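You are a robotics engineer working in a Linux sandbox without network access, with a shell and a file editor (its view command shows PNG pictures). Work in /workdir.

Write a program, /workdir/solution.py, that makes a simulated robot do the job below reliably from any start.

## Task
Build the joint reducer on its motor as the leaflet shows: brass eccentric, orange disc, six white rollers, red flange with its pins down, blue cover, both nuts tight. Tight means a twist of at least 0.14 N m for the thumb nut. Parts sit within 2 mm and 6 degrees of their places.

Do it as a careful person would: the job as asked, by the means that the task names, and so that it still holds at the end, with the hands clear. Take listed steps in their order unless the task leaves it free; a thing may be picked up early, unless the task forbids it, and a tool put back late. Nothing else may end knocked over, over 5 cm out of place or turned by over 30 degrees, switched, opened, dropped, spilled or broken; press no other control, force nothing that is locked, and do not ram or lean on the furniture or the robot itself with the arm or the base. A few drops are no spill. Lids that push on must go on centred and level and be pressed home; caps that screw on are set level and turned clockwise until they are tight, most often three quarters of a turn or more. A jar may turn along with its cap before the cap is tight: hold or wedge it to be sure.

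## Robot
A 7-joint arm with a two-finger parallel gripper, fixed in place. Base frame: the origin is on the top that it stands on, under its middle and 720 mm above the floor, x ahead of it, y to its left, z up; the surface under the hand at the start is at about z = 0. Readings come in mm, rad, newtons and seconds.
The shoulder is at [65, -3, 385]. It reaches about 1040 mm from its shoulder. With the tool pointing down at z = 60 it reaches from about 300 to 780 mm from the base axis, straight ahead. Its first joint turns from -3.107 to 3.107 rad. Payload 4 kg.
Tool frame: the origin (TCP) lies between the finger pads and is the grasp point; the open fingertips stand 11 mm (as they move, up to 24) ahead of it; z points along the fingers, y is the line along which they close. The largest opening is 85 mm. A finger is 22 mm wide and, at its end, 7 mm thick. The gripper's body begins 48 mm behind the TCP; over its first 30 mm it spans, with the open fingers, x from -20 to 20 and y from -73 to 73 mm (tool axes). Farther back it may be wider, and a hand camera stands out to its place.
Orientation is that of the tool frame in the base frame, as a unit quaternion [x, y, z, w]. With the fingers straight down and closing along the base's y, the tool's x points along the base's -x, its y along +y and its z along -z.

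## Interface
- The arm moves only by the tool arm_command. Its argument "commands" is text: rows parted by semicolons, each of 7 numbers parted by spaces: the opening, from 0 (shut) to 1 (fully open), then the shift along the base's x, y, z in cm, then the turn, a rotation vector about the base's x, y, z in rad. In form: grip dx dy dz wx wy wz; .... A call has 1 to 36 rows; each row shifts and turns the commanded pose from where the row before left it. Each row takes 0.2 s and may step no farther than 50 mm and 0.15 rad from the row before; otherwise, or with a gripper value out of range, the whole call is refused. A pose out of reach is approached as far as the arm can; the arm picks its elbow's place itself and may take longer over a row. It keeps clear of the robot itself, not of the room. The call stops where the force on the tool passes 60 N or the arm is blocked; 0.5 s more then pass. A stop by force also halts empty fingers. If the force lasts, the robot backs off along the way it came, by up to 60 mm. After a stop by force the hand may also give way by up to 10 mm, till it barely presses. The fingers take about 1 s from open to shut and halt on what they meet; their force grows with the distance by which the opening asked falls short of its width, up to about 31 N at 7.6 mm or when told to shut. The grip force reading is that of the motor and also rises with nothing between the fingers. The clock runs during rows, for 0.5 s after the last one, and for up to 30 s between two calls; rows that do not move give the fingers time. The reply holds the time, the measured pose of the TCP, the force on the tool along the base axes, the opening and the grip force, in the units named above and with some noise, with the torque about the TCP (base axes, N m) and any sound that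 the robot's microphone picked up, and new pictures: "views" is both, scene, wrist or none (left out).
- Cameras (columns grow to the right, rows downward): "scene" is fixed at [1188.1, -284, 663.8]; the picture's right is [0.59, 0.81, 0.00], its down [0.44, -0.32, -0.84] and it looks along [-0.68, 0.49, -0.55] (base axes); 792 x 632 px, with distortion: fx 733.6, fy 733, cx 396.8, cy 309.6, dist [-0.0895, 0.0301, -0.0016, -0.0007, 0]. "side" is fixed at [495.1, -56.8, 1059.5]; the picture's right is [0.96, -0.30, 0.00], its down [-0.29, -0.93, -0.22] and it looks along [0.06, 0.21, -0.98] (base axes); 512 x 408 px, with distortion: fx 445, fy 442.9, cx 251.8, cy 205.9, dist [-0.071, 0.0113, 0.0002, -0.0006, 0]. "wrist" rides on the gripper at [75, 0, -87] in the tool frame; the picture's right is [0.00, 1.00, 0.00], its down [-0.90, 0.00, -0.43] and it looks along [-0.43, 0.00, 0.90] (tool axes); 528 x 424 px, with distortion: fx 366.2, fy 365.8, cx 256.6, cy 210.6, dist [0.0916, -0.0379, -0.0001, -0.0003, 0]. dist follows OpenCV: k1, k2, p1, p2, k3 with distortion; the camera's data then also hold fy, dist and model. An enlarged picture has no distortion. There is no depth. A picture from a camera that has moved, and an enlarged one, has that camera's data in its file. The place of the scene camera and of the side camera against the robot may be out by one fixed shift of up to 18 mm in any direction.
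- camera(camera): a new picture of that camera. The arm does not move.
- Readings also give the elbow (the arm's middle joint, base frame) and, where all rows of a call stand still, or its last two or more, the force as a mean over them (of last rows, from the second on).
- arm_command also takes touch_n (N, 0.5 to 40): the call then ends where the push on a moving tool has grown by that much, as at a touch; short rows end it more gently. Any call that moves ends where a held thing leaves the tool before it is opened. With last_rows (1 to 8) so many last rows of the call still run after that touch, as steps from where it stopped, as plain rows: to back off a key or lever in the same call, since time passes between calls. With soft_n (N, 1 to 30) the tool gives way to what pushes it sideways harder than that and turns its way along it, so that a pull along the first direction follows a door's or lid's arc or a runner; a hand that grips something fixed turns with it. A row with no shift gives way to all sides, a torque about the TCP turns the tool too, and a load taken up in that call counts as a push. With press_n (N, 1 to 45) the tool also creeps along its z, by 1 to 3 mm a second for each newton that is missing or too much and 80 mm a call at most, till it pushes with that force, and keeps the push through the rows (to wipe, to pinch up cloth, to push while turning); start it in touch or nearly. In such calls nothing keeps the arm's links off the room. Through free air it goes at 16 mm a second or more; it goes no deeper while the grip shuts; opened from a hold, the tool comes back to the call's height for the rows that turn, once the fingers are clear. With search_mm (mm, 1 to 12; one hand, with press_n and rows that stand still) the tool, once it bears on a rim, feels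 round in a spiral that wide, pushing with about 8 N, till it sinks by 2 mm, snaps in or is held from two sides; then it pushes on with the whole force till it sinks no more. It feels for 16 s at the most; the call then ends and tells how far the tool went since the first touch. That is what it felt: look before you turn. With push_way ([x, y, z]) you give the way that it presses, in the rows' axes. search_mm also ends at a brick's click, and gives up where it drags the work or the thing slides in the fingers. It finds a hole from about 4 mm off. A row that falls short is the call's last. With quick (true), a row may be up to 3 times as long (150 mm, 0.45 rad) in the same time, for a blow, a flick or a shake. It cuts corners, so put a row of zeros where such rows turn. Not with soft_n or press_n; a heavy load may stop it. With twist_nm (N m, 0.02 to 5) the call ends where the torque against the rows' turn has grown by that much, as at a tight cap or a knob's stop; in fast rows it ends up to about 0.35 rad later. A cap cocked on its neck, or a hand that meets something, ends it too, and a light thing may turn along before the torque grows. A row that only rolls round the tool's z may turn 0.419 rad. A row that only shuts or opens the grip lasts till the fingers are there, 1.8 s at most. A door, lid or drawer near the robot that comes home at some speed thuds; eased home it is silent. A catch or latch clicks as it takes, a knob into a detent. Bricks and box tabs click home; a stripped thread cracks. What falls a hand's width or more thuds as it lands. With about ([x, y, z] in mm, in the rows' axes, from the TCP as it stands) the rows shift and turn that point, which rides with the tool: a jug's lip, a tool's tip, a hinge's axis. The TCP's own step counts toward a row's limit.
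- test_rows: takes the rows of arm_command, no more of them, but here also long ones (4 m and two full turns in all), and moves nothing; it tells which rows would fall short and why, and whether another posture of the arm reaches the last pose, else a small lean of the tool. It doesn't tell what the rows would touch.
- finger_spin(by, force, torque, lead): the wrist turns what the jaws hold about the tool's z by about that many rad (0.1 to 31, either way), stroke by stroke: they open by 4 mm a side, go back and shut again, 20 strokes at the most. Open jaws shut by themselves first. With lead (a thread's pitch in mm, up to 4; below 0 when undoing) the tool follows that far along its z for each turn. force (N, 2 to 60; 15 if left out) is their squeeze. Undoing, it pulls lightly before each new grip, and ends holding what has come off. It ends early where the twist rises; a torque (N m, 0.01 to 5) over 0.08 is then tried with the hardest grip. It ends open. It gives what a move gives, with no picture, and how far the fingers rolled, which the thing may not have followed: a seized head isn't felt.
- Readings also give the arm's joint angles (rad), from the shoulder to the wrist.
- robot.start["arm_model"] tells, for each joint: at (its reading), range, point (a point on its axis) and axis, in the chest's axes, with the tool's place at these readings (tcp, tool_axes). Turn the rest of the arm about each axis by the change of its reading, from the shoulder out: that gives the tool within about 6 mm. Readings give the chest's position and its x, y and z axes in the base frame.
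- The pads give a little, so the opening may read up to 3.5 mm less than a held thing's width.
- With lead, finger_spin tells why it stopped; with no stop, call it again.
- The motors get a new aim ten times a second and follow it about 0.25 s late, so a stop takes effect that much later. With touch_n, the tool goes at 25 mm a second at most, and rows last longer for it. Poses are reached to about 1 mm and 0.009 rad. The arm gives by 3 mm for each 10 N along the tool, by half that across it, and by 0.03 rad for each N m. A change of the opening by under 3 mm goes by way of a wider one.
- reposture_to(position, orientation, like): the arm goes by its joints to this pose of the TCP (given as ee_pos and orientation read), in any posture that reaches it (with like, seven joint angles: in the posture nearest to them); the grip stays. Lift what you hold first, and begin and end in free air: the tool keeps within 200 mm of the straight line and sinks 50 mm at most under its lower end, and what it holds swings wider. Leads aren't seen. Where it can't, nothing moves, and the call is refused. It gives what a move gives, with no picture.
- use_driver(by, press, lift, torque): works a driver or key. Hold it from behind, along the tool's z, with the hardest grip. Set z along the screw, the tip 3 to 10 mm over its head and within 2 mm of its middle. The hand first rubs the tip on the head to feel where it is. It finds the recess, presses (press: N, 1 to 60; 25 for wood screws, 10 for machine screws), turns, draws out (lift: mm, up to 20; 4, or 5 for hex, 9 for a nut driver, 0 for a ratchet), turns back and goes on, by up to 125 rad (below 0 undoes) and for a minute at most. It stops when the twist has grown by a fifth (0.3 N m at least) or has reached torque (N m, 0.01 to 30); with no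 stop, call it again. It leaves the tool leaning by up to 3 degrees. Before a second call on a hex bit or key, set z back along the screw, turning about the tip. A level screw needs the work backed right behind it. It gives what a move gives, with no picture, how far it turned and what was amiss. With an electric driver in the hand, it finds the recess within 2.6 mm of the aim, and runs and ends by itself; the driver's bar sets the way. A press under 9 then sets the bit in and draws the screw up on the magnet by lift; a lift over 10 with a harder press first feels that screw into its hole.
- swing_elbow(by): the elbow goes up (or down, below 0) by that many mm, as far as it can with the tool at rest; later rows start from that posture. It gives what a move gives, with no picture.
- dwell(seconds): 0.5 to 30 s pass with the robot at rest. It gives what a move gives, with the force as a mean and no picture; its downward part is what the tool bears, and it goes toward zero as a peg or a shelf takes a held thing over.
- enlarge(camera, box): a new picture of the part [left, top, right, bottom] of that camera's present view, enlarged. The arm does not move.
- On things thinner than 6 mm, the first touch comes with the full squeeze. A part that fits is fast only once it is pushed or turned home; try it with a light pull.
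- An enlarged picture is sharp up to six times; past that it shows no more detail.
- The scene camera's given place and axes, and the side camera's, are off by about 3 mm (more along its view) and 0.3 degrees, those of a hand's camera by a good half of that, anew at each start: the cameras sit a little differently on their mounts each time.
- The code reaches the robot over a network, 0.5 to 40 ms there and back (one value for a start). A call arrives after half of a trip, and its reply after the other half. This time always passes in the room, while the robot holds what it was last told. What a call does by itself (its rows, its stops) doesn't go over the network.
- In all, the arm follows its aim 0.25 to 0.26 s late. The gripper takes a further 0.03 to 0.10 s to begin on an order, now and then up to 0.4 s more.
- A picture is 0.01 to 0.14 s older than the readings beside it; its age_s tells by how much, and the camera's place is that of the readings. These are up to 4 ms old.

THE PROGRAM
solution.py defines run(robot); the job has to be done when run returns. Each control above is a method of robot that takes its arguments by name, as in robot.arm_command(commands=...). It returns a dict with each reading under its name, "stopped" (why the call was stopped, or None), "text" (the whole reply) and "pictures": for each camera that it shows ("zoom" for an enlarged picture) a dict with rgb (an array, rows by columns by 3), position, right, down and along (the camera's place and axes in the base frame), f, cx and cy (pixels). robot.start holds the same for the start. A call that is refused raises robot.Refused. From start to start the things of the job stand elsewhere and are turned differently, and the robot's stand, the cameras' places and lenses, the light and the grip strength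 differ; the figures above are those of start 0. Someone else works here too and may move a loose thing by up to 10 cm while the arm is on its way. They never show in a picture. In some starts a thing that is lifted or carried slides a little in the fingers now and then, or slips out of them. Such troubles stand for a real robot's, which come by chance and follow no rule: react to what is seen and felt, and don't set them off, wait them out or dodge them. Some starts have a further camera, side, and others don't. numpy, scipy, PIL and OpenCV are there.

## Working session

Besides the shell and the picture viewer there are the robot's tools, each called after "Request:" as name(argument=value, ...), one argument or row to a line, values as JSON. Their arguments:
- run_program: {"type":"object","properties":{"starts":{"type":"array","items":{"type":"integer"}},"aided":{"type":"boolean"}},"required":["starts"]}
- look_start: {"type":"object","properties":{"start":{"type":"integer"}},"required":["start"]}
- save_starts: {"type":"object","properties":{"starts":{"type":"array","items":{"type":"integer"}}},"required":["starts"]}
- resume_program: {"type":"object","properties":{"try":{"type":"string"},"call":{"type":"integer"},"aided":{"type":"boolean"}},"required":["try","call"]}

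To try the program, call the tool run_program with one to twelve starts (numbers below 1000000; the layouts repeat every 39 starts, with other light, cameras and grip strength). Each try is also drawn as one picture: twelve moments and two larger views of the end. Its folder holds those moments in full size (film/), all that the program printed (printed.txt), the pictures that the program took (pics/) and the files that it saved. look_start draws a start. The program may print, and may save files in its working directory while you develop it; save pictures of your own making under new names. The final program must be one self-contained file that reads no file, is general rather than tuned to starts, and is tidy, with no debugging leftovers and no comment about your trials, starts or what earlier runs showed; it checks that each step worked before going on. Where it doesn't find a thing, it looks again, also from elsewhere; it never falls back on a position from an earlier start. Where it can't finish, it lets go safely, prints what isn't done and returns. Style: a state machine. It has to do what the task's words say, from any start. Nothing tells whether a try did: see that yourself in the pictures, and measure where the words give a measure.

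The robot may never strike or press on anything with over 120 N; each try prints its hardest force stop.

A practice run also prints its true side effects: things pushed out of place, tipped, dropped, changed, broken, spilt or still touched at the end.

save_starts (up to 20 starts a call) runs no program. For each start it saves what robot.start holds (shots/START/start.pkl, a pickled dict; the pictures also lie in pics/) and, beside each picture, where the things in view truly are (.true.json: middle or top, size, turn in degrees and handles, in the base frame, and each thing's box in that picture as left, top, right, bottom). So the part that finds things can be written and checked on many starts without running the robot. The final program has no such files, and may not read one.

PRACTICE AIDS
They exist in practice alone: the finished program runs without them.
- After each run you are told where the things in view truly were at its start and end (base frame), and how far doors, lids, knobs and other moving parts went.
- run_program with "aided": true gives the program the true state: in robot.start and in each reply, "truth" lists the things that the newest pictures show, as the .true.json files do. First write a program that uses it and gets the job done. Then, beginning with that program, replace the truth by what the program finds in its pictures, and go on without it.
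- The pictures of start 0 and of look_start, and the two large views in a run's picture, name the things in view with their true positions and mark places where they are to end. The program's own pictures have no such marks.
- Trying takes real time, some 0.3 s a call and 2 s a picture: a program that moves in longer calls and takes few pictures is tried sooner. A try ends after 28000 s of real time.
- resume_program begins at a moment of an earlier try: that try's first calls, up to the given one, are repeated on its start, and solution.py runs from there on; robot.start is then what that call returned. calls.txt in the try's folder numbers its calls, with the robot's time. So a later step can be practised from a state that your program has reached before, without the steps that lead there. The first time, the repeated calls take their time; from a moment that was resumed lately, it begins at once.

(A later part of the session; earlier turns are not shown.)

View /workdir/my/a.png

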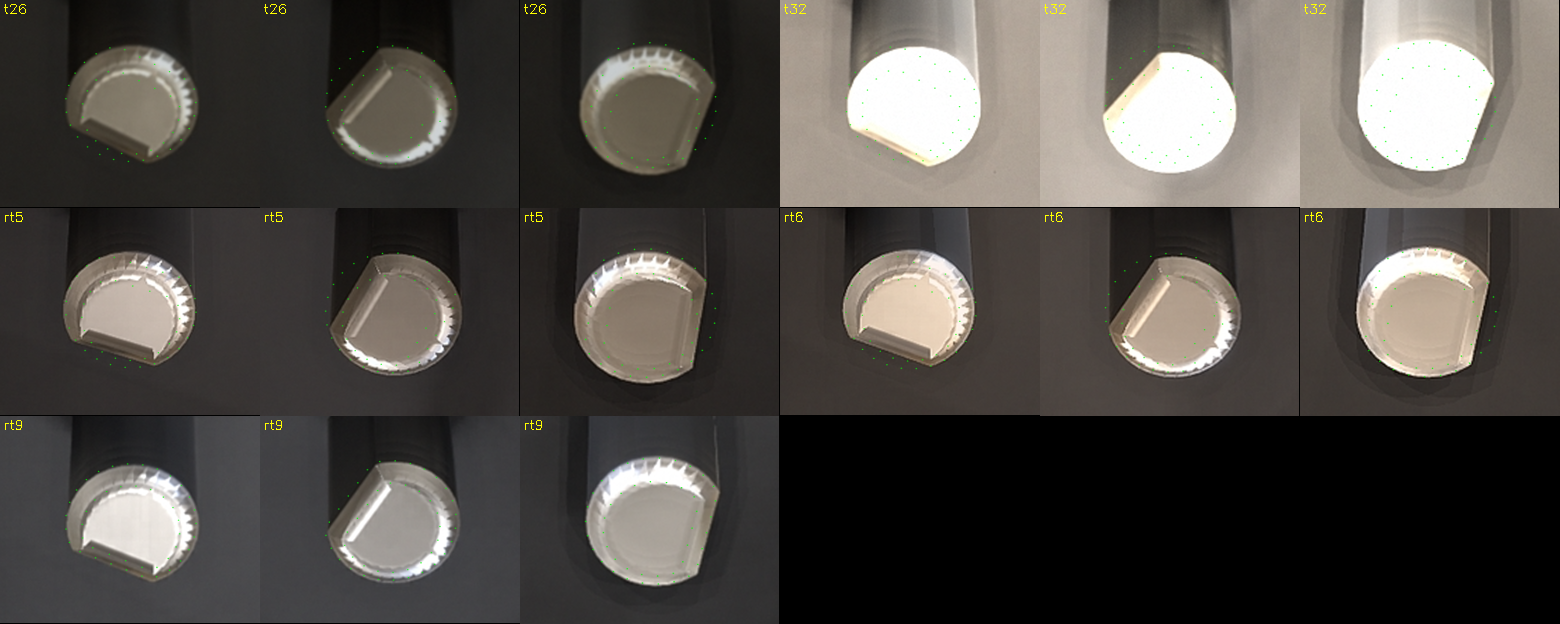

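```bash
cd /workdir && wc -l src/*.py dev/*.py && cat src/a_base.py src/b_arm.py
```

```text
  103 src/a_base.py
  124 src/b_arm.py
  184 src/c_shapes.py
  171 src/d_vision.py
   45 src/e_find.py
  119 src/f_bench.py
   59 src/h_job.py
    5 dev/build.py
   84 dev/collect.py
   30 dev/dimfit.py
   48 dev/exlib.py
   26 dev/hooks.py
   32 dev/lib.py
   17 dev/mont.py
   24 dev/t_ba.py
   14 dev/t_cal.py
   22 dev/t_dim_motor.py
   16 dev/t_dim_motor2.py
   21 dev/t_dim_motor3.py
   52 dev/t_dim_parts.py
   12 dev/t_flat.py
   14 dev/t_hand.py
   34 dev/t_motor0.py
    9 dev/t_ped.py
   23 dev/t_stats.py
   18 dev/x_sing.py
   10 dev/x_survey.py
 1316 total
"""Builds the joint reducer on its motor: eccentric, disc, six rollers, flange, cover, two thumb nuts.

Lengths are in mm and angles in rad, in the robot's base frame unless said otherwise.
"""
from dataclasses import dataclass, field, replace
from functools import cached_property, lru_cache
from itertools import product

import cv2
import numpy as np
from scipy import ndimage, optimize
from scipy.spatial.transform import Rotation

TAU = 2 * np.pi
UP = np.array([0.0, 0.0, 1.0])


class Trouble(Exception):
    """A step did not work out; the state machine decides what to do about it."""


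# ---------------------------------------------------------------- geometry

def unit(v):
    v = np.asarray(v, float)
    return v / np.maximum(np.linalg.norm(v, axis=-1, keepdims=True), 1e-9)


def wrap(angle, period=TAU):
    return (angle + period / 2) % period - period / 2


def turn(vector):
    return cv2.Rodrigues(np.asarray(vector, float))[0]


def turn_z(angle):
    return turn(UP * angle)


def turn_of(matrix):
    return Rotation.from_matrix(matrix).as_rotvec()


def flat(angle):
    """The level unit vector at this azimuth."""
    return np.array([np.cos(angle), np.sin(angle), 0.0])


def azimuth(v):
    return np.arctan2(v[1], v[0])


def angle_between(a, b):
    return np.arctan2(np.linalg.norm(np.cross(a, b)), np.dot(a, b))


def swing(a, b):
    """The shortest turn, as a rotation vector, that takes direction a to b."""
    axis = np.cross(a, b)
    if np.linalg.norm(axis) < 1e-9:
        axis = np.cross(a, flat(1.0))
    return unit(axis) * angle_between(a, b)


def apart(a, b):
    """The level distance between two points."""
    return np.hypot(a[0] - b[0], a[1] - b[1])


def at_height(point, z):
    return np.array([point[0], point[1], z], float)


@dataclass(frozen=True)
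class Pose:
    p: np.ndarray
    R: np.ndarray = field(default_factory=lambda: np.eye(3))

    def __matmul__(self, other):
        if isinstance(other, Pose):
            return Pose(self.p + self.R @ other.p, self.R @ other.R)
        return self.p + np.asarray(other, float) @ self.R.T

    def inverse(self):
        return Pose(-self.R.T @ self.p, self.R.T)

    def shifted(self, by):
        return Pose(self.p + by, self.R)

    def turned(self, vector):
        return Pose(self.p, turn(vector) @ self.R)

    @property
    def axis(self):
        return self.R[:, 2]

    @property
    def yaw(self):
        """The turn about the vertical that is left once the z axis is swung to the vertical."""
        vertical = UP if self.axis[2] >= 0 else -UP
        return azimuth(turn(swing(self.axis, vertical)) @ self.R[:, 0])



# ---------------------------------------------------------------- arm

UPPER_ARM, FOREARM, HAND_LENGTH = 420.8, 314.4, 309.5
FULL_OPENING = 85.0
CAMERA_SLANT = 0.4447
CAMERA_IN_TOOL = Pose(np.array([75.0, 0.0, -87.0]), turn([0, -CAMERA_SLANT, 0]) @ turn_z(np.pi / 2))
STILL = (np.zeros(3), np.zeros(3))


def tool_turn(heading, lean=0.0):
    """Fingers down with the camera's side toward heading; lean swings the fingertips that way too."""
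    return turn_z(heading) @ turn([0, -lean, 0]) @ np.diag([1.0, -1.0, -1.0])


def lean_and_heading(pose):
    lean = swing(-UP, pose.axis)
    return lean, azimuth(turn(-lean) @ pose.R[:, 0])


class Arm:
    """Moves the tool and keeps the latest readings."""

    def __init__(self, robot):
        self.robot = robot
        self.note(robot.start)
        self.aim = self.pose
        self.shoulder = np.array(robot.start["chest position"]) + at_height(robot.start["arm_model"]["point"][0], 0)
        self.opening = FULL_OPENING

    def note(self, reply):
        self.pose = Pose(np.array(reply["ee_pos"], float), Rotation.from_quat(reply["orientation"]).as_matrix())
        self.force = np.array(reply["force"], float)
        self.width = reply["gripper_width"]
        self.joints = np.array(reply["joint angles"])
        return reply

    def bearing(self, point):
        return azimuth(point - self.shoulder)

    def posture(self, pose):
        """With the elbow up: the wrist's distance from the shoulder, its bend forward and aside, and its roll."""
        span = pose.p - HAND_LENGTH * pose.axis - self.shoulder
        reach = np.linalg.norm(span)
        cosine = (FOREARM ** 2 + reach ** 2 - UPPER_ARM ** 2) / (2 * FOREARM * reach)
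        normal = flat(azimuth(span) + np.pi / 2)
        forearm = turn(normal * np.arccos(np.clip(cosine, -1, 1))) @ span / reach
        bend = swing(forearm, pose.axis)
        forward, aside = bend @ normal, np.cross(normal, bend) @ forearm
        hinge = unit(bend) if forward > 0.1 else normal
        return reach, forward, aside, np.arctan2(np.cross(hinge, pose.R[:, 1]) @ pose.axis, -hinge @ pose.R[:, 1])

    def ease(self, pose):
        """How far a pose is from the arm's limits: 1 is comfortable, below 0 is to be avoided."""
        reach, forward, aside, roll = self.posture(pose)
        unbent = (forward - 0.12) / 0.4
        if reach > 620 and abs(aside) < 0.2 and forward > -0.4:
            unbent = max(unbent, 0.3)
        return min(1.0, unbent, (729 - reach) / 30, (reach - 255) / 40, (1.95 - np.hypot(forward, aside)) / 0.2,
                   (apart(pose.p - HAND_LENGTH * pose.axis, self.shoulder) - 130) / 60, (2.7 - abs(roll)) / 0.5)

    def path(self, start, goal, step=45.0, arc=False):
        """Poses from start to goal, straight or in an arc round the base; the tool rolls the way its joint allows."""
        (lean, heading), (last_lean, last_heading) = lean_and_heading(start), lean_and_heading(goal)
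        bearing, last_bearing = self.bearing(start.p), self.bearing(goal.p)
        sweep = wrap(last_bearing - bearing)
        roll = wrap(last_heading - heading)
        if abs(roll) > 0.5:
            roll = wrap(last_heading - last_bearing) - wrap(heading - bearing) + sweep
        radius, last_radius = apart(start.p, self.shoulder), apart(goal.p, self.shoulder)
        length = np.linalg.norm(goal.p - start.p) + arc * 0.3 * abs(sweep) * max(radius, last_radius)
        count = int(max(1, np.ceil(length / step), np.ceil((abs(roll) + np.linalg.norm(last_lean - lean)) / 0.14)))
        poses = []
        for t in np.arange(1, count + 1) / count:
            point = start.p + t * (goal.p - start.p)
            if arc:
                point = at_height(self.shoulder + (radius + t * (last_radius - radius)) * flat(bearing + t * sweep), point[2])
            poses.append(Pose(point, turn(lean + t * (last_lean - lean)) @ tool_turn(heading + t * roll)))
        return poses

    def send(self, rows, **options):
        """Runs rows of (shift, turn) with the present opening; returns why they were stopped, or None."""
        grip = self.opening / FULL_OPENING
        text = "; ".join(" ".join(f"{x:.5f}" for x in (grip, *np.divide(shift, 10), *spin)) for shift, spin in rows)
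        stopped = self.note(self.robot.arm_command(commands=text, **options))["stopped"]
        for shift, spin in rows:
            self.aim = self.aim.shifted(shift).turned(spin)
        if stopped or self.off(self.aim, 6.0, 0.04):
            self.aim = self.pose
        return stopped

    def off(self, pose, distance, angle):
        return np.linalg.norm(pose.p - self.pose.p) > distance or np.linalg.norm(turn_of(pose.R @ self.pose.R.T)) > angle

    def follow(self, poses, **options):
        rows = [(b.p - a.p, turn_of(b.R @ a.R.T)) for a, b in zip([self.aim, *poses], poses)]
        for i in range(0, len(rows), 36):
            stopped = self.send(rows[i:i + 36], **options)
            if stopped:
                return stopped
        return None

    def move(self, goal, step=45.0, **options):
        return self.follow(self.path(self.aim, goal, step), **options)

    def correct(self, goal, step=10.0, **options):
        """Moves by what the readings say is missing."""
        return self.move(Pose(self.aim.p + goal.p - self.pose.p, goal.R @ self.pose.R.T @ self.aim.R), step, **options)

    def grip(self, opening):
        self.opening = float(np.clip(opening, 0, FULL_OPENING))
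        self.send([STILL])
        return self.width

    def twisted(self):
        """Whether the elbow or the wrist has swung out of the usual posture."""
        return self.joints[5] < -0.5 or abs(self.joints[4]) > 2.0 or abs(self.joints[6]) > 2.9

    def reposture(self, pose):
        like = [-self.bearing(pose.p), 0.8, 0.0, 1.5, 0.0, 0.8, 0.0]
        self.note(self.robot.reposture_to(position=pose.p.tolist(), like=like,
                                          orientation=Rotation.from_matrix(pose.R).as_quat().tolist()))
        self.aim = self.pose
```

```bash
cd /workdir && cat src/c_shapes.py src/d_vision.py
```

```text
# ---------------------------------------------------------------- shapes

@dataclass(frozen=True)
class Drum:
    """An upright cylinder with chamfered rims."""
    radius: float
    low: float
    high: float
    chamfer: float = 0.0
    x: float = 0.0
    y: float = 0.0

    def distance(self, points):
        out = np.hypot(points[..., 0] - self.x, points[..., 1] - self.y) - self.radius
        over = np.maximum(points[..., 2] - self.high, self.low - points[..., 2])
        inside = np.maximum(np.maximum(out, over), (out + over + self.chamfer) * 0.7071)
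        return np.where((out > 0) & (over > 0), np.maximum(np.hypot(out, over), inside), inside)

    def edges(self, eye):
        c = self.chamfer
        rims = {(self.radius, self.high - c), (self.radius - c, self.high), (self.radius, self.low + c),
                (self.radius - c, self.low)}
        found = [ring(radius, z, self.x, self.y) for radius, z in sorted(rims)]
        middle = np.array([self.x, self.y, 0.0])
        if apart(eye, middle) > 1.5 * self.radius:
            for side in (-1, 1):
                foot = middle + self.radius * flat(azimuth(eye - middle) + side * np.arccos(self.radius / apart(eye, middle)))
                found.append(line(foot + UP * (self.low + c), foot + UP * (self.high - c)))
        return found

    def surface(self, spacing):
        rim = [self.radius * flat(a) for a in spaced(0, TAU * self.radius, spacing) / self.radius]
        return np.array([point + (self.x, self.y, z) for point in rim for z in spaced(self.low, self.high, spacing)])


@dataclass(frozen=True)
class Block:
    """A box between two corners."""
    low: tuple
    high: tuple

    def distance(self, points):
        out = np.maximum(points - self.high, self.low - points)
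        return np.linalg.norm(np.maximum(out, 0), axis=-1) + np.minimum(out.max(axis=-1), 0)

    def edges(self, eye):
        corners = [np.where(np.unravel_index(i, (2, 2, 2)), self.high, self.low) for i in range(8)]
        return [line(corners[i], corners[i | bit]) for i in range(8) for bit in (1, 2, 4) if not i & bit]

    def surface(self, spacing):
        grid = np.array(list(product(*(spaced(a, b, spacing) for a, b in zip(self.low, self.high)))))
        return grid[self.distance(grid) > -1e-6]


def spaced(start, end, spacing):
    return np.linspace(start, end, int(np.ceil((end - start) / spacing)) + 1)


def ring(radius, z, x=0.0, y=0.0, start=0.0, end=TAU):
    """An edge is an array of samples: a point, then the step along the edge that the sample stands for."""
    count = int(np.clip(radius * (end - start) / 0.9, 8, 72))
    angles = start + (np.arange(count) + 0.5) * (end - start) / count
    cos, sin, step = np.cos(angles), np.sin(angles), radius * (end - start) / count
    return np.column_stack([x + radius * cos, y + radius * sin, 0 * cos + z, -step * sin, step * cos, 0 * cos])


def line(a, b):
    a, b = np.array(a, float), np.array(b, float)
    count = int(np.clip(np.linalg.norm(b - a) / 0.9, 2, 24))
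    points = a + np.outer((np.arange(count) + 0.5) / count, b - a)
    return np.hstack([points, np.tile((b - a) / count, (count, 1))])


@dataclass(frozen=True, eq=False)
class Shape:
    """Solids that hide and obstruct, and further edges such as those of holes."""
    name: str
    solids: tuple
    marks: tuple = ()
    outlined: int = None

    def distance(self, points):
        return np.min([solid.distance(points) for solid in self.solids], axis=0)

    def edges(self, eye):
        return np.vstack([*self.marks, *(edge for solid in self.solids[:self.outlined] for edge in solid.edges(eye))])

    @cached_property
    def surface(self):
        return np.vstack([solid.surface(4.0 if isinstance(solid, Drum) else 40.0) for solid in self.solids])

    @cached_property
    def size(self):
        """The radius of the ball round its origin that holds it."""
        return np.linalg.norm(self.surface, axis=1).max()


@dataclass(eq=False)
class Thing:
    shape: Shape
    pose: Pose
    score: float = 1.0

    def distance(self, points, beyond=np.inf):
        """The points' distances from it; those that are sure to exceed beyond are given as that."""
        near = np.sum((points - self.pose.p) ** 2, axis=-1) < (self.shape.size + beyond) ** 2
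        distances = np.full(points.shape[:-1], beyond)
        if near.any():
            distances[near] = self.shape.distance(self.pose.inverse() @ points[near])
        return distances


def circle_of(count, radius):
    return [tuple(radius * flat(k * TAU / count)[:2]) for k in range(count)]


def d_outline(radius, across, z, x=0.0):
    """The edge of a circle with a flat toward +x."""
    angle = np.arccos(across / radius)
    end = radius * np.sin(angle)
    return ring(radius, z, x, 0, angle, TAU - angle), line((x + across, -end, z), (x + across, end, z))


def lobed_outline(z):
    angles = np.linspace(0, TAU, 101)
    radii = 25.4 + 2.54 * np.cos(5 * angles) - 0.16 * np.cos(10 * angles)
    corners = np.column_stack([radii * np.cos(angles), radii * np.sin(angles), 0 * angles + z])
    return np.hstack([(corners[1:] + corners[:-1]) / 2, np.diff(corners, axis=0)])


# The motor's frame lies on the bench under its shaft, with x along the two studs, toward the shaft's flat.
PLATE_TOP, PIN_CIRCLE, THROW = 71.0, 33.0, 2.5
PIN_HEIGHT, STUD_HEIGHT, SHAFT_HEIGHT = 28.0, 37.5, 18.8
MOTOR = Shape("motor", (
    Drum(41.85, 63.6, PLATE_TOP), Block((-54.1, -49, 0), (54.1, 49, 8.2)),
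    *(Drum(2.97, 69, PLATE_TOP + (PIN_HEIGHT if k % 3 else STUD_HEIGHT), 1.35 if k % 3 else 1.0, *at)
      for k, at in enumerate(circle_of(6, PIN_CIRCLE))),
    *(Drum(4.15, 7, 11.6, 0, x, y) for x in (-46, 46) for y in (-41, 41)),
    Drum(3.95, 69, PLATE_TOP + SHAFT_HEIGHT, 1.0), Block((-29, -29, 8), (29, 29, 64))), outlined=12)
SHAFT_END = Shape("shaft", (Drum(2.5, 80, PLATE_TOP + SHAFT_HEIGHT - 0.1),),
                  (*d_outline(2.95, 2.0, PLATE_TOP + SHAFT_HEIGHT), *d_outline(3.95, 3.0, PLATE_TOP + SHAFT_HEIGHT - 1)), 0)

# A part's frame lies at its middle, with z up as it is to be fitted.
ECCENTRIC = Shape("eccentric", (Drum(8.97, -6, 6, 0.7),), (*d_outline(4.95, 3.97, 6, THROW), *d_outline(4.95, 3.97, -6, THROW)))
DISC = Shape("disc", (Drum(23, -5, 4.4), *(Drum(10, -5, 4.4, 0, *at) for at in circle_of(5, 18))),
             (lobed_outline(4.5), ring(9.58, 5), *(ring(5.8, 5, *at) for at in circle_of(5, 18))), 0)
ROLLER = Shape("roller", (Drum(6.97, -10, 10, 0.6),), (ring(3.7, 10), ring(3.7, -10)))
FLANGE = Shape("flange", (Drum(22.45, -10.6, -4.6), Drum(10, -6, 19.5, 0.8),
                          *(Drum(2.95, -19.5, -10, 0.8, *at) for at in circle_of(5, 18))))
COVER = Shape("cover", (Drum(40.85, -9, -3.3), Drum(16.3, -3.4, 9)),
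              (ring(11.5, 9), *(ring(3.9, -3.3, *at) for at in circle_of(6, 33.2))))
NUT = Shape("nut", (Drum(12.1, 3.1, 13), Drum(6.95, -13, 4, 0.5)), (ring(3.6, -13),))


PEDESTAL = Shape("pedestal", (Block((-97, -124, 65), (129, 219, 102)), Drum(112, 0, 66), Drum(52, 100, 440, 0, 60, 0),
                              Drum(45, 100, 900, 0, -42, 170)))


def fingertip(opening):
    """How far the fingertips stand ahead of the tool's origin."""
    return np.sqrt(57.5 ** 2 - (opening / 2 - 5.7) ** 2) - 33.5


@lru_cache
def hand_shape(opening):
    tip, face = fingertip(opening), opening / 2
    finger = [(11, face, face + 7.5, tip - 38, tip), (7, face, face + 13.5, tip - 38, tip - 6.5),
              (14, face + 1, face + 18, tip - 50, tip - 38), (14, face + 1, face + 31, tip - 60, tip - 45),
              (20, 8, min(74, 58 + face), -90, tip - 60)]
    blocks = [Block((-half, min(side * inner, side * outer), back), (half, max(side * inner, side * outer), front))
              for half, inner, outer, back, front in finger for side in (-1, 1)]
    return Shape("hand", (*blocks, Drum(41, -190, -85), Block((30, -25, -122), (97, 25, -82)), Drum(48, -350, -170),
                          Block((30, -50, -175), (77, 50, -138)), Block((-55, -20, -130), (-30, 20, -85))))


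@lru_cache
def hand_points(opening):
    """Points on the hand, and the margin that each is to keep: little at the fingertips, more farther up."""
    points = np.vstack([solid.surface(4.0 if i < 4 else 8.0 if i < 8 else 17.0 if i < 12 else 26.0)
                        for i, solid in enumerate(hand_shape(opening).solids)])
    points = points[hand_shape(opening).distance(points) > -0.5]
    return points, np.interp(fingertip(opening) - points[:, 2], (25, 60, 150), (0, 2, 8))


# ---------------------------------------------------------------- fitting shapes to pictures

SIGHT_STEPS = np.concatenate([[0.4, 0.9], np.arange(1.6, 40, 2.4), np.arange(42, 120, 6.0)])


def nudged(pose, change):
    """The pose after a small shift and turn, both in the base frame."""
    return Pose(pose.p + change[:3], turn(change[3:6]) @ pose.R)


class View:
    """A picture without distortion, with its camera."""

    def __init__(self, picture, mount_error=Pose(np.zeros(3)), blinds=()):
        self.f, self.middle = picture["f"], np.array([picture["cx"], picture["cy"]])
        self.rgb = np.ascontiguousarray(picture["rgb"])
        if "dist" in picture:
            lens = [np.array([[self.f, 0, picture["cx"]], [0, fy, picture["cy"]], [0, 0, 1]])
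                    for fy in (picture["fy"], self.f)]
            maps = cv2.initUndistortRectifyMap(lens[0], np.array(picture["dist"]), None, lens[1],
                                               self.rgb.shape[1::-1], cv2.CV_32FC1)
            self.rgb = cv2.remap(self.rgb, *maps, cv2.INTER_CUBIC, borderMode=cv2.BORDER_REPLICATE)
        axes = np.column_stack([picture["right"], picture["down"], picture["along"]])
        self.stated = Pose(np.array(picture["position"], float), Rotation.from_matrix(axes).as_matrix())
        self.camera = self.stated @ mount_error
        self.blinds = list(blinds)
        self.size = np.array(self.rgb.shape[1::-1])
        self.smooth = cv2.GaussianBlur(self.rgb.astype(np.float32) + 24, (0, 0), 0.7)
        self.fields = {}
        self.grain = max(0.0025, float(np.percentile(self.gradients()[2][::3, ::3], 35)))

    def project(self, points, camera=None):
        local = (camera or self.camera).inverse() @ points
        return self.middle + self.f * local[..., :2] / np.maximum(local[..., 2:], 1.0)

    def rays(self, pixels):
        offsets = (np.asarray(pixels, float) - self.middle) / self.f
        return np.concatenate([offsets, np.ones_like(offsets[..., :1])], axis=-1) @ self.camera.R.T

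    def on_level(self, pixels, z):
        rays = self.rays(pixels)
        return self.camera.p + rays * (z - self.camera.p[2]) / np.minimum(rays[..., 2:], -1e-3)

    def scale(self, point):
        """Pixels per mm at this point."""
        return self.f / max((point - self.camera.p) @ self.camera.axis, 1.0)

    def shows(self, points, border=3):
        pixels = self.project(points)
        return np.all((pixels >= border) & (pixels < self.size - border), axis=-1)

    def hidden(self, points, things):
        """Which of these points lie behind one of the things."""
        sight = points[:, None] + unit(self.camera.p - points)[:, None] * SIGHT_STEPS[:, None]
        behind = np.zeros(len(points), bool)
        for thing in things:
            behind |= thing.distance(sight, 0.0).min(axis=1, initial=0.0) < -0.04
        return behind

    def gradients(self):
        """The colour gradient's doubled-angle parts and its strength, against the brightness around it."""
        level = 8 * cv2.blur(self.smooth.mean(axis=2), (7, 7))[..., None]
        dx, dy = cv2.Sobel(self.smooth, cv2.CV_32F, 1, 0) / level, cv2.Sobel(self.smooth, cv2.CV_32F, 0, 1) / level
        a, b = (dx * dx - dy * dy).mean(axis=2), 2 * (dx * dy).mean(axis=2)
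        return a, b, np.sqrt((dx * dx + dy * dy).mean(axis=2))

    def edge_field(self, spread):
        """For each pixel the direction of the edges near it, as a doubled angle, of length 1 on a clear edge."""
        spread = round(spread * 2) / 2
        if spread not in self.fields:
            a, b, strength = self.gradients()
            power = strength ** 2
            field_ = np.dstack([a, b]) / (power + (4 * self.grain) ** 2 + 0.25 * cv2.dilate(power, np.ones((5, 5))))[..., None]
            self.fields[spread] = 1.25 * cv2.GaussianBlur(field_, (0, 0), spread) * np.hypot(1, spread / 1.5) if spread else 1.25 * field_
        return self.fields[spread]

    def outline(self, thing, others=()):
        """The thing's edge samples that this view should show: points in its own frame, pixels, normals, weights."""
        edges = thing.shape.edges(thing.pose.inverse() @ self.camera.p)
        edges = edges[self.shows(thing.pose @ edges[:, :3])]
        edges = edges[~self.hidden(thing.pose @ edges[:, :3], [thing, *others, *self.blinds])]
        pixels = self.project(thing.pose @ edges[:, :3])
        along = self.project(thing.pose @ (edges[:, :3] + 0.01 * edges[:, 3:])) - pixels
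        weights = np.linalg.norm(along, axis=1) / (0.01 * self.scale(thing.pose.p))
        return edges[:, :3], pixels, unit(along)[:, ::-1] * (1, -1), np.minimum(weights, 2.0)

    def agreement(self, pixels, normals, spread=0.0):
        """How well the picture's edges run as the samples say, from -1 to 1; pixels may have a leading axis."""
        found = sample(self.edge_field(spread), pixels)
        return found[..., 0] * (normals[:, 0] ** 2 - normals[:, 1] ** 2) + found[..., 1] * 2 * normals[:, 0] * normals[:, 1]

    def nearest_edges(self, pixels, normals, reach):
        """For each sample, how far along its normal the most likely edge lies, and how sure that is."""
        steps = np.arange(-np.ceil(reach) - 1.5, np.ceil(reach) + 1.6, 0.5)
        across = pixels[:, None] + steps[:, None] * normals[:, None]
        sideways = (normals[:, ::-1] * (1, -1))[:, None]
        profile = sum(sample(self.smooth, across + k * sideways, cv2.BORDER_REPLICATE) for k in (-1.3, 0, 1.3)) / 3
        slope = np.sqrt(((profile[:, 2:] - profile[:, :-2]) ** 2).mean(axis=2)) / profile.mean(axis=(1, 2))[:, None]
        before, here, after = slope[:, :-2], slope[:, 1:-1], slope[:, 2:]
        merit = np.where((here >= before) & (here > after), np.sqrt(here) * np.exp(-(steps[2:-2] / reach) ** 2), 0)
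        peak = np.arange(len(pixels)), merit.argmax(axis=1)
        bend = np.minimum(before[peak] - 2 * here[peak] + after[peak], -1e-9)
        offsets = steps[2:-2][peak[1]] + np.clip(0.25 * (before[peak] - after[peak]) / bend, -0.25, 0.25)
        return offsets, (merit[peak] > 0) * here[peak] ** 2 / (here[peak] ** 2 + (5 * self.grain) ** 2)


def sample(image, pixels, border=cv2.BORDER_CONSTANT):
    grid = np.asarray(pixels, np.float32).reshape(-1, pixels.shape[-2], 2)
    found = cv2.remap(image, grid, None, cv2.INTER_LINEAR, borderMode=border)
    return found.reshape(pixels.shape[:-1] + image.shape[2:])


def refine(thing, views, slack, others=(), reaches=(2.0, 1.2, 0.8, 0.5, 0.4), frame=np.eye(3)):
    """Fits the thing's pose to the edges in the views; slack is how far it may shift and turn along frame's axes."""
    basis = (np.kron(np.eye(2), frame) * slack)[:, np.flatnonzero(slack)]
    change, probes = np.zeros(basis.shape[1]), np.eye(basis.shape[1])
    for reach in reaches:
        pose = nudged(thing.pose, basis @ change)
        errors, slopes, weights = [], [], []
        for view in views:
            points, pixels, normals, lengths = view.outline(Thing(thing.shape, pose), others)
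            if len(points) > 5:
                scale = view.scale(pose @ points.mean(axis=0))
                offsets, sure = view.nearest_edges(pixels, normals, max(1.5, reach * scale))
                moved = np.array([view.project(nudged(thing.pose, basis @ (change + 0.01 * probe)) @ points) for probe in probes])
                errors.append(-offsets / scale)
                slopes.append(((moved - pixels) * normals).sum(axis=2).T / (0.01 * scale))
                weights.append(lengths * sure)
        if not errors:
            return Thing(thing.shape, thing.pose, 0.0)
        errors, slopes, weights, step = np.concatenate(errors), np.vstack(slopes), np.concatenate(weights), 0 * change
        for _ in range(6):
            pull = 0.25 * weights / ((0.3 * reach) ** 2 + (errors + slopes @ step) ** 2)
            step = -np.linalg.solve(slopes.T @ (pull[:, None] * slopes) + probes, slopes.T @ (pull * errors) + change)
        change = change + step
    return rated(Thing(thing.shape, nudged(thing.pose, basis @ change)), views, others)


def rated(thing, views, others=()):
    """The thing with the share of its outline that the views bear out as its score."""
    total, length = 0.0, 8.0
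    for view in views:
        _, pixels, normals, weights = view.outline(thing, others)
        if len(pixels):
            near = pixels + np.array([-0.7, 0, 0.7])[:, None, None] * normals
            total += view.agreement(near, normals).max(axis=0) @ weights
            length += weights.sum()
    return Thing(thing.shape, thing.pose, total / length)


def slide(thing, view, reach, step, others=()):
    """The thing at the level shift, up to reach, where its outline fits the view best."""
    points, pixels, normals, weights = view.outline(thing, others)
    if len(pixels) < 10:
        return Thing(thing.shape, thing.pose, 0.0)
    shifts, anchor = level_shifts(reach, step), thing.pose @ points.mean(axis=0)
    moves = view.project(anchor + shifts) - view.project(anchor)
    scores = view.agreement(pixels + moves[:, None], normals, 0.5 * step * view.scale(anchor)) @ weights / (weights.sum() + 8)
    return Thing(thing.shape, thing.pose.shifted(shifts[scores.argmax()]), scores.max())


@lru_cache
def level_shifts(reach, step):
    ticks = np.arange(-np.ceil(reach / step), np.ceil(reach / step) + 1) * step
    return np.array([(x, y, 0.0) for x in ticks for y in ticks if np.hypot(x, y) <= reach + step / 2])


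def best(things):
    return max(things, key=lambda thing: thing.score)
```

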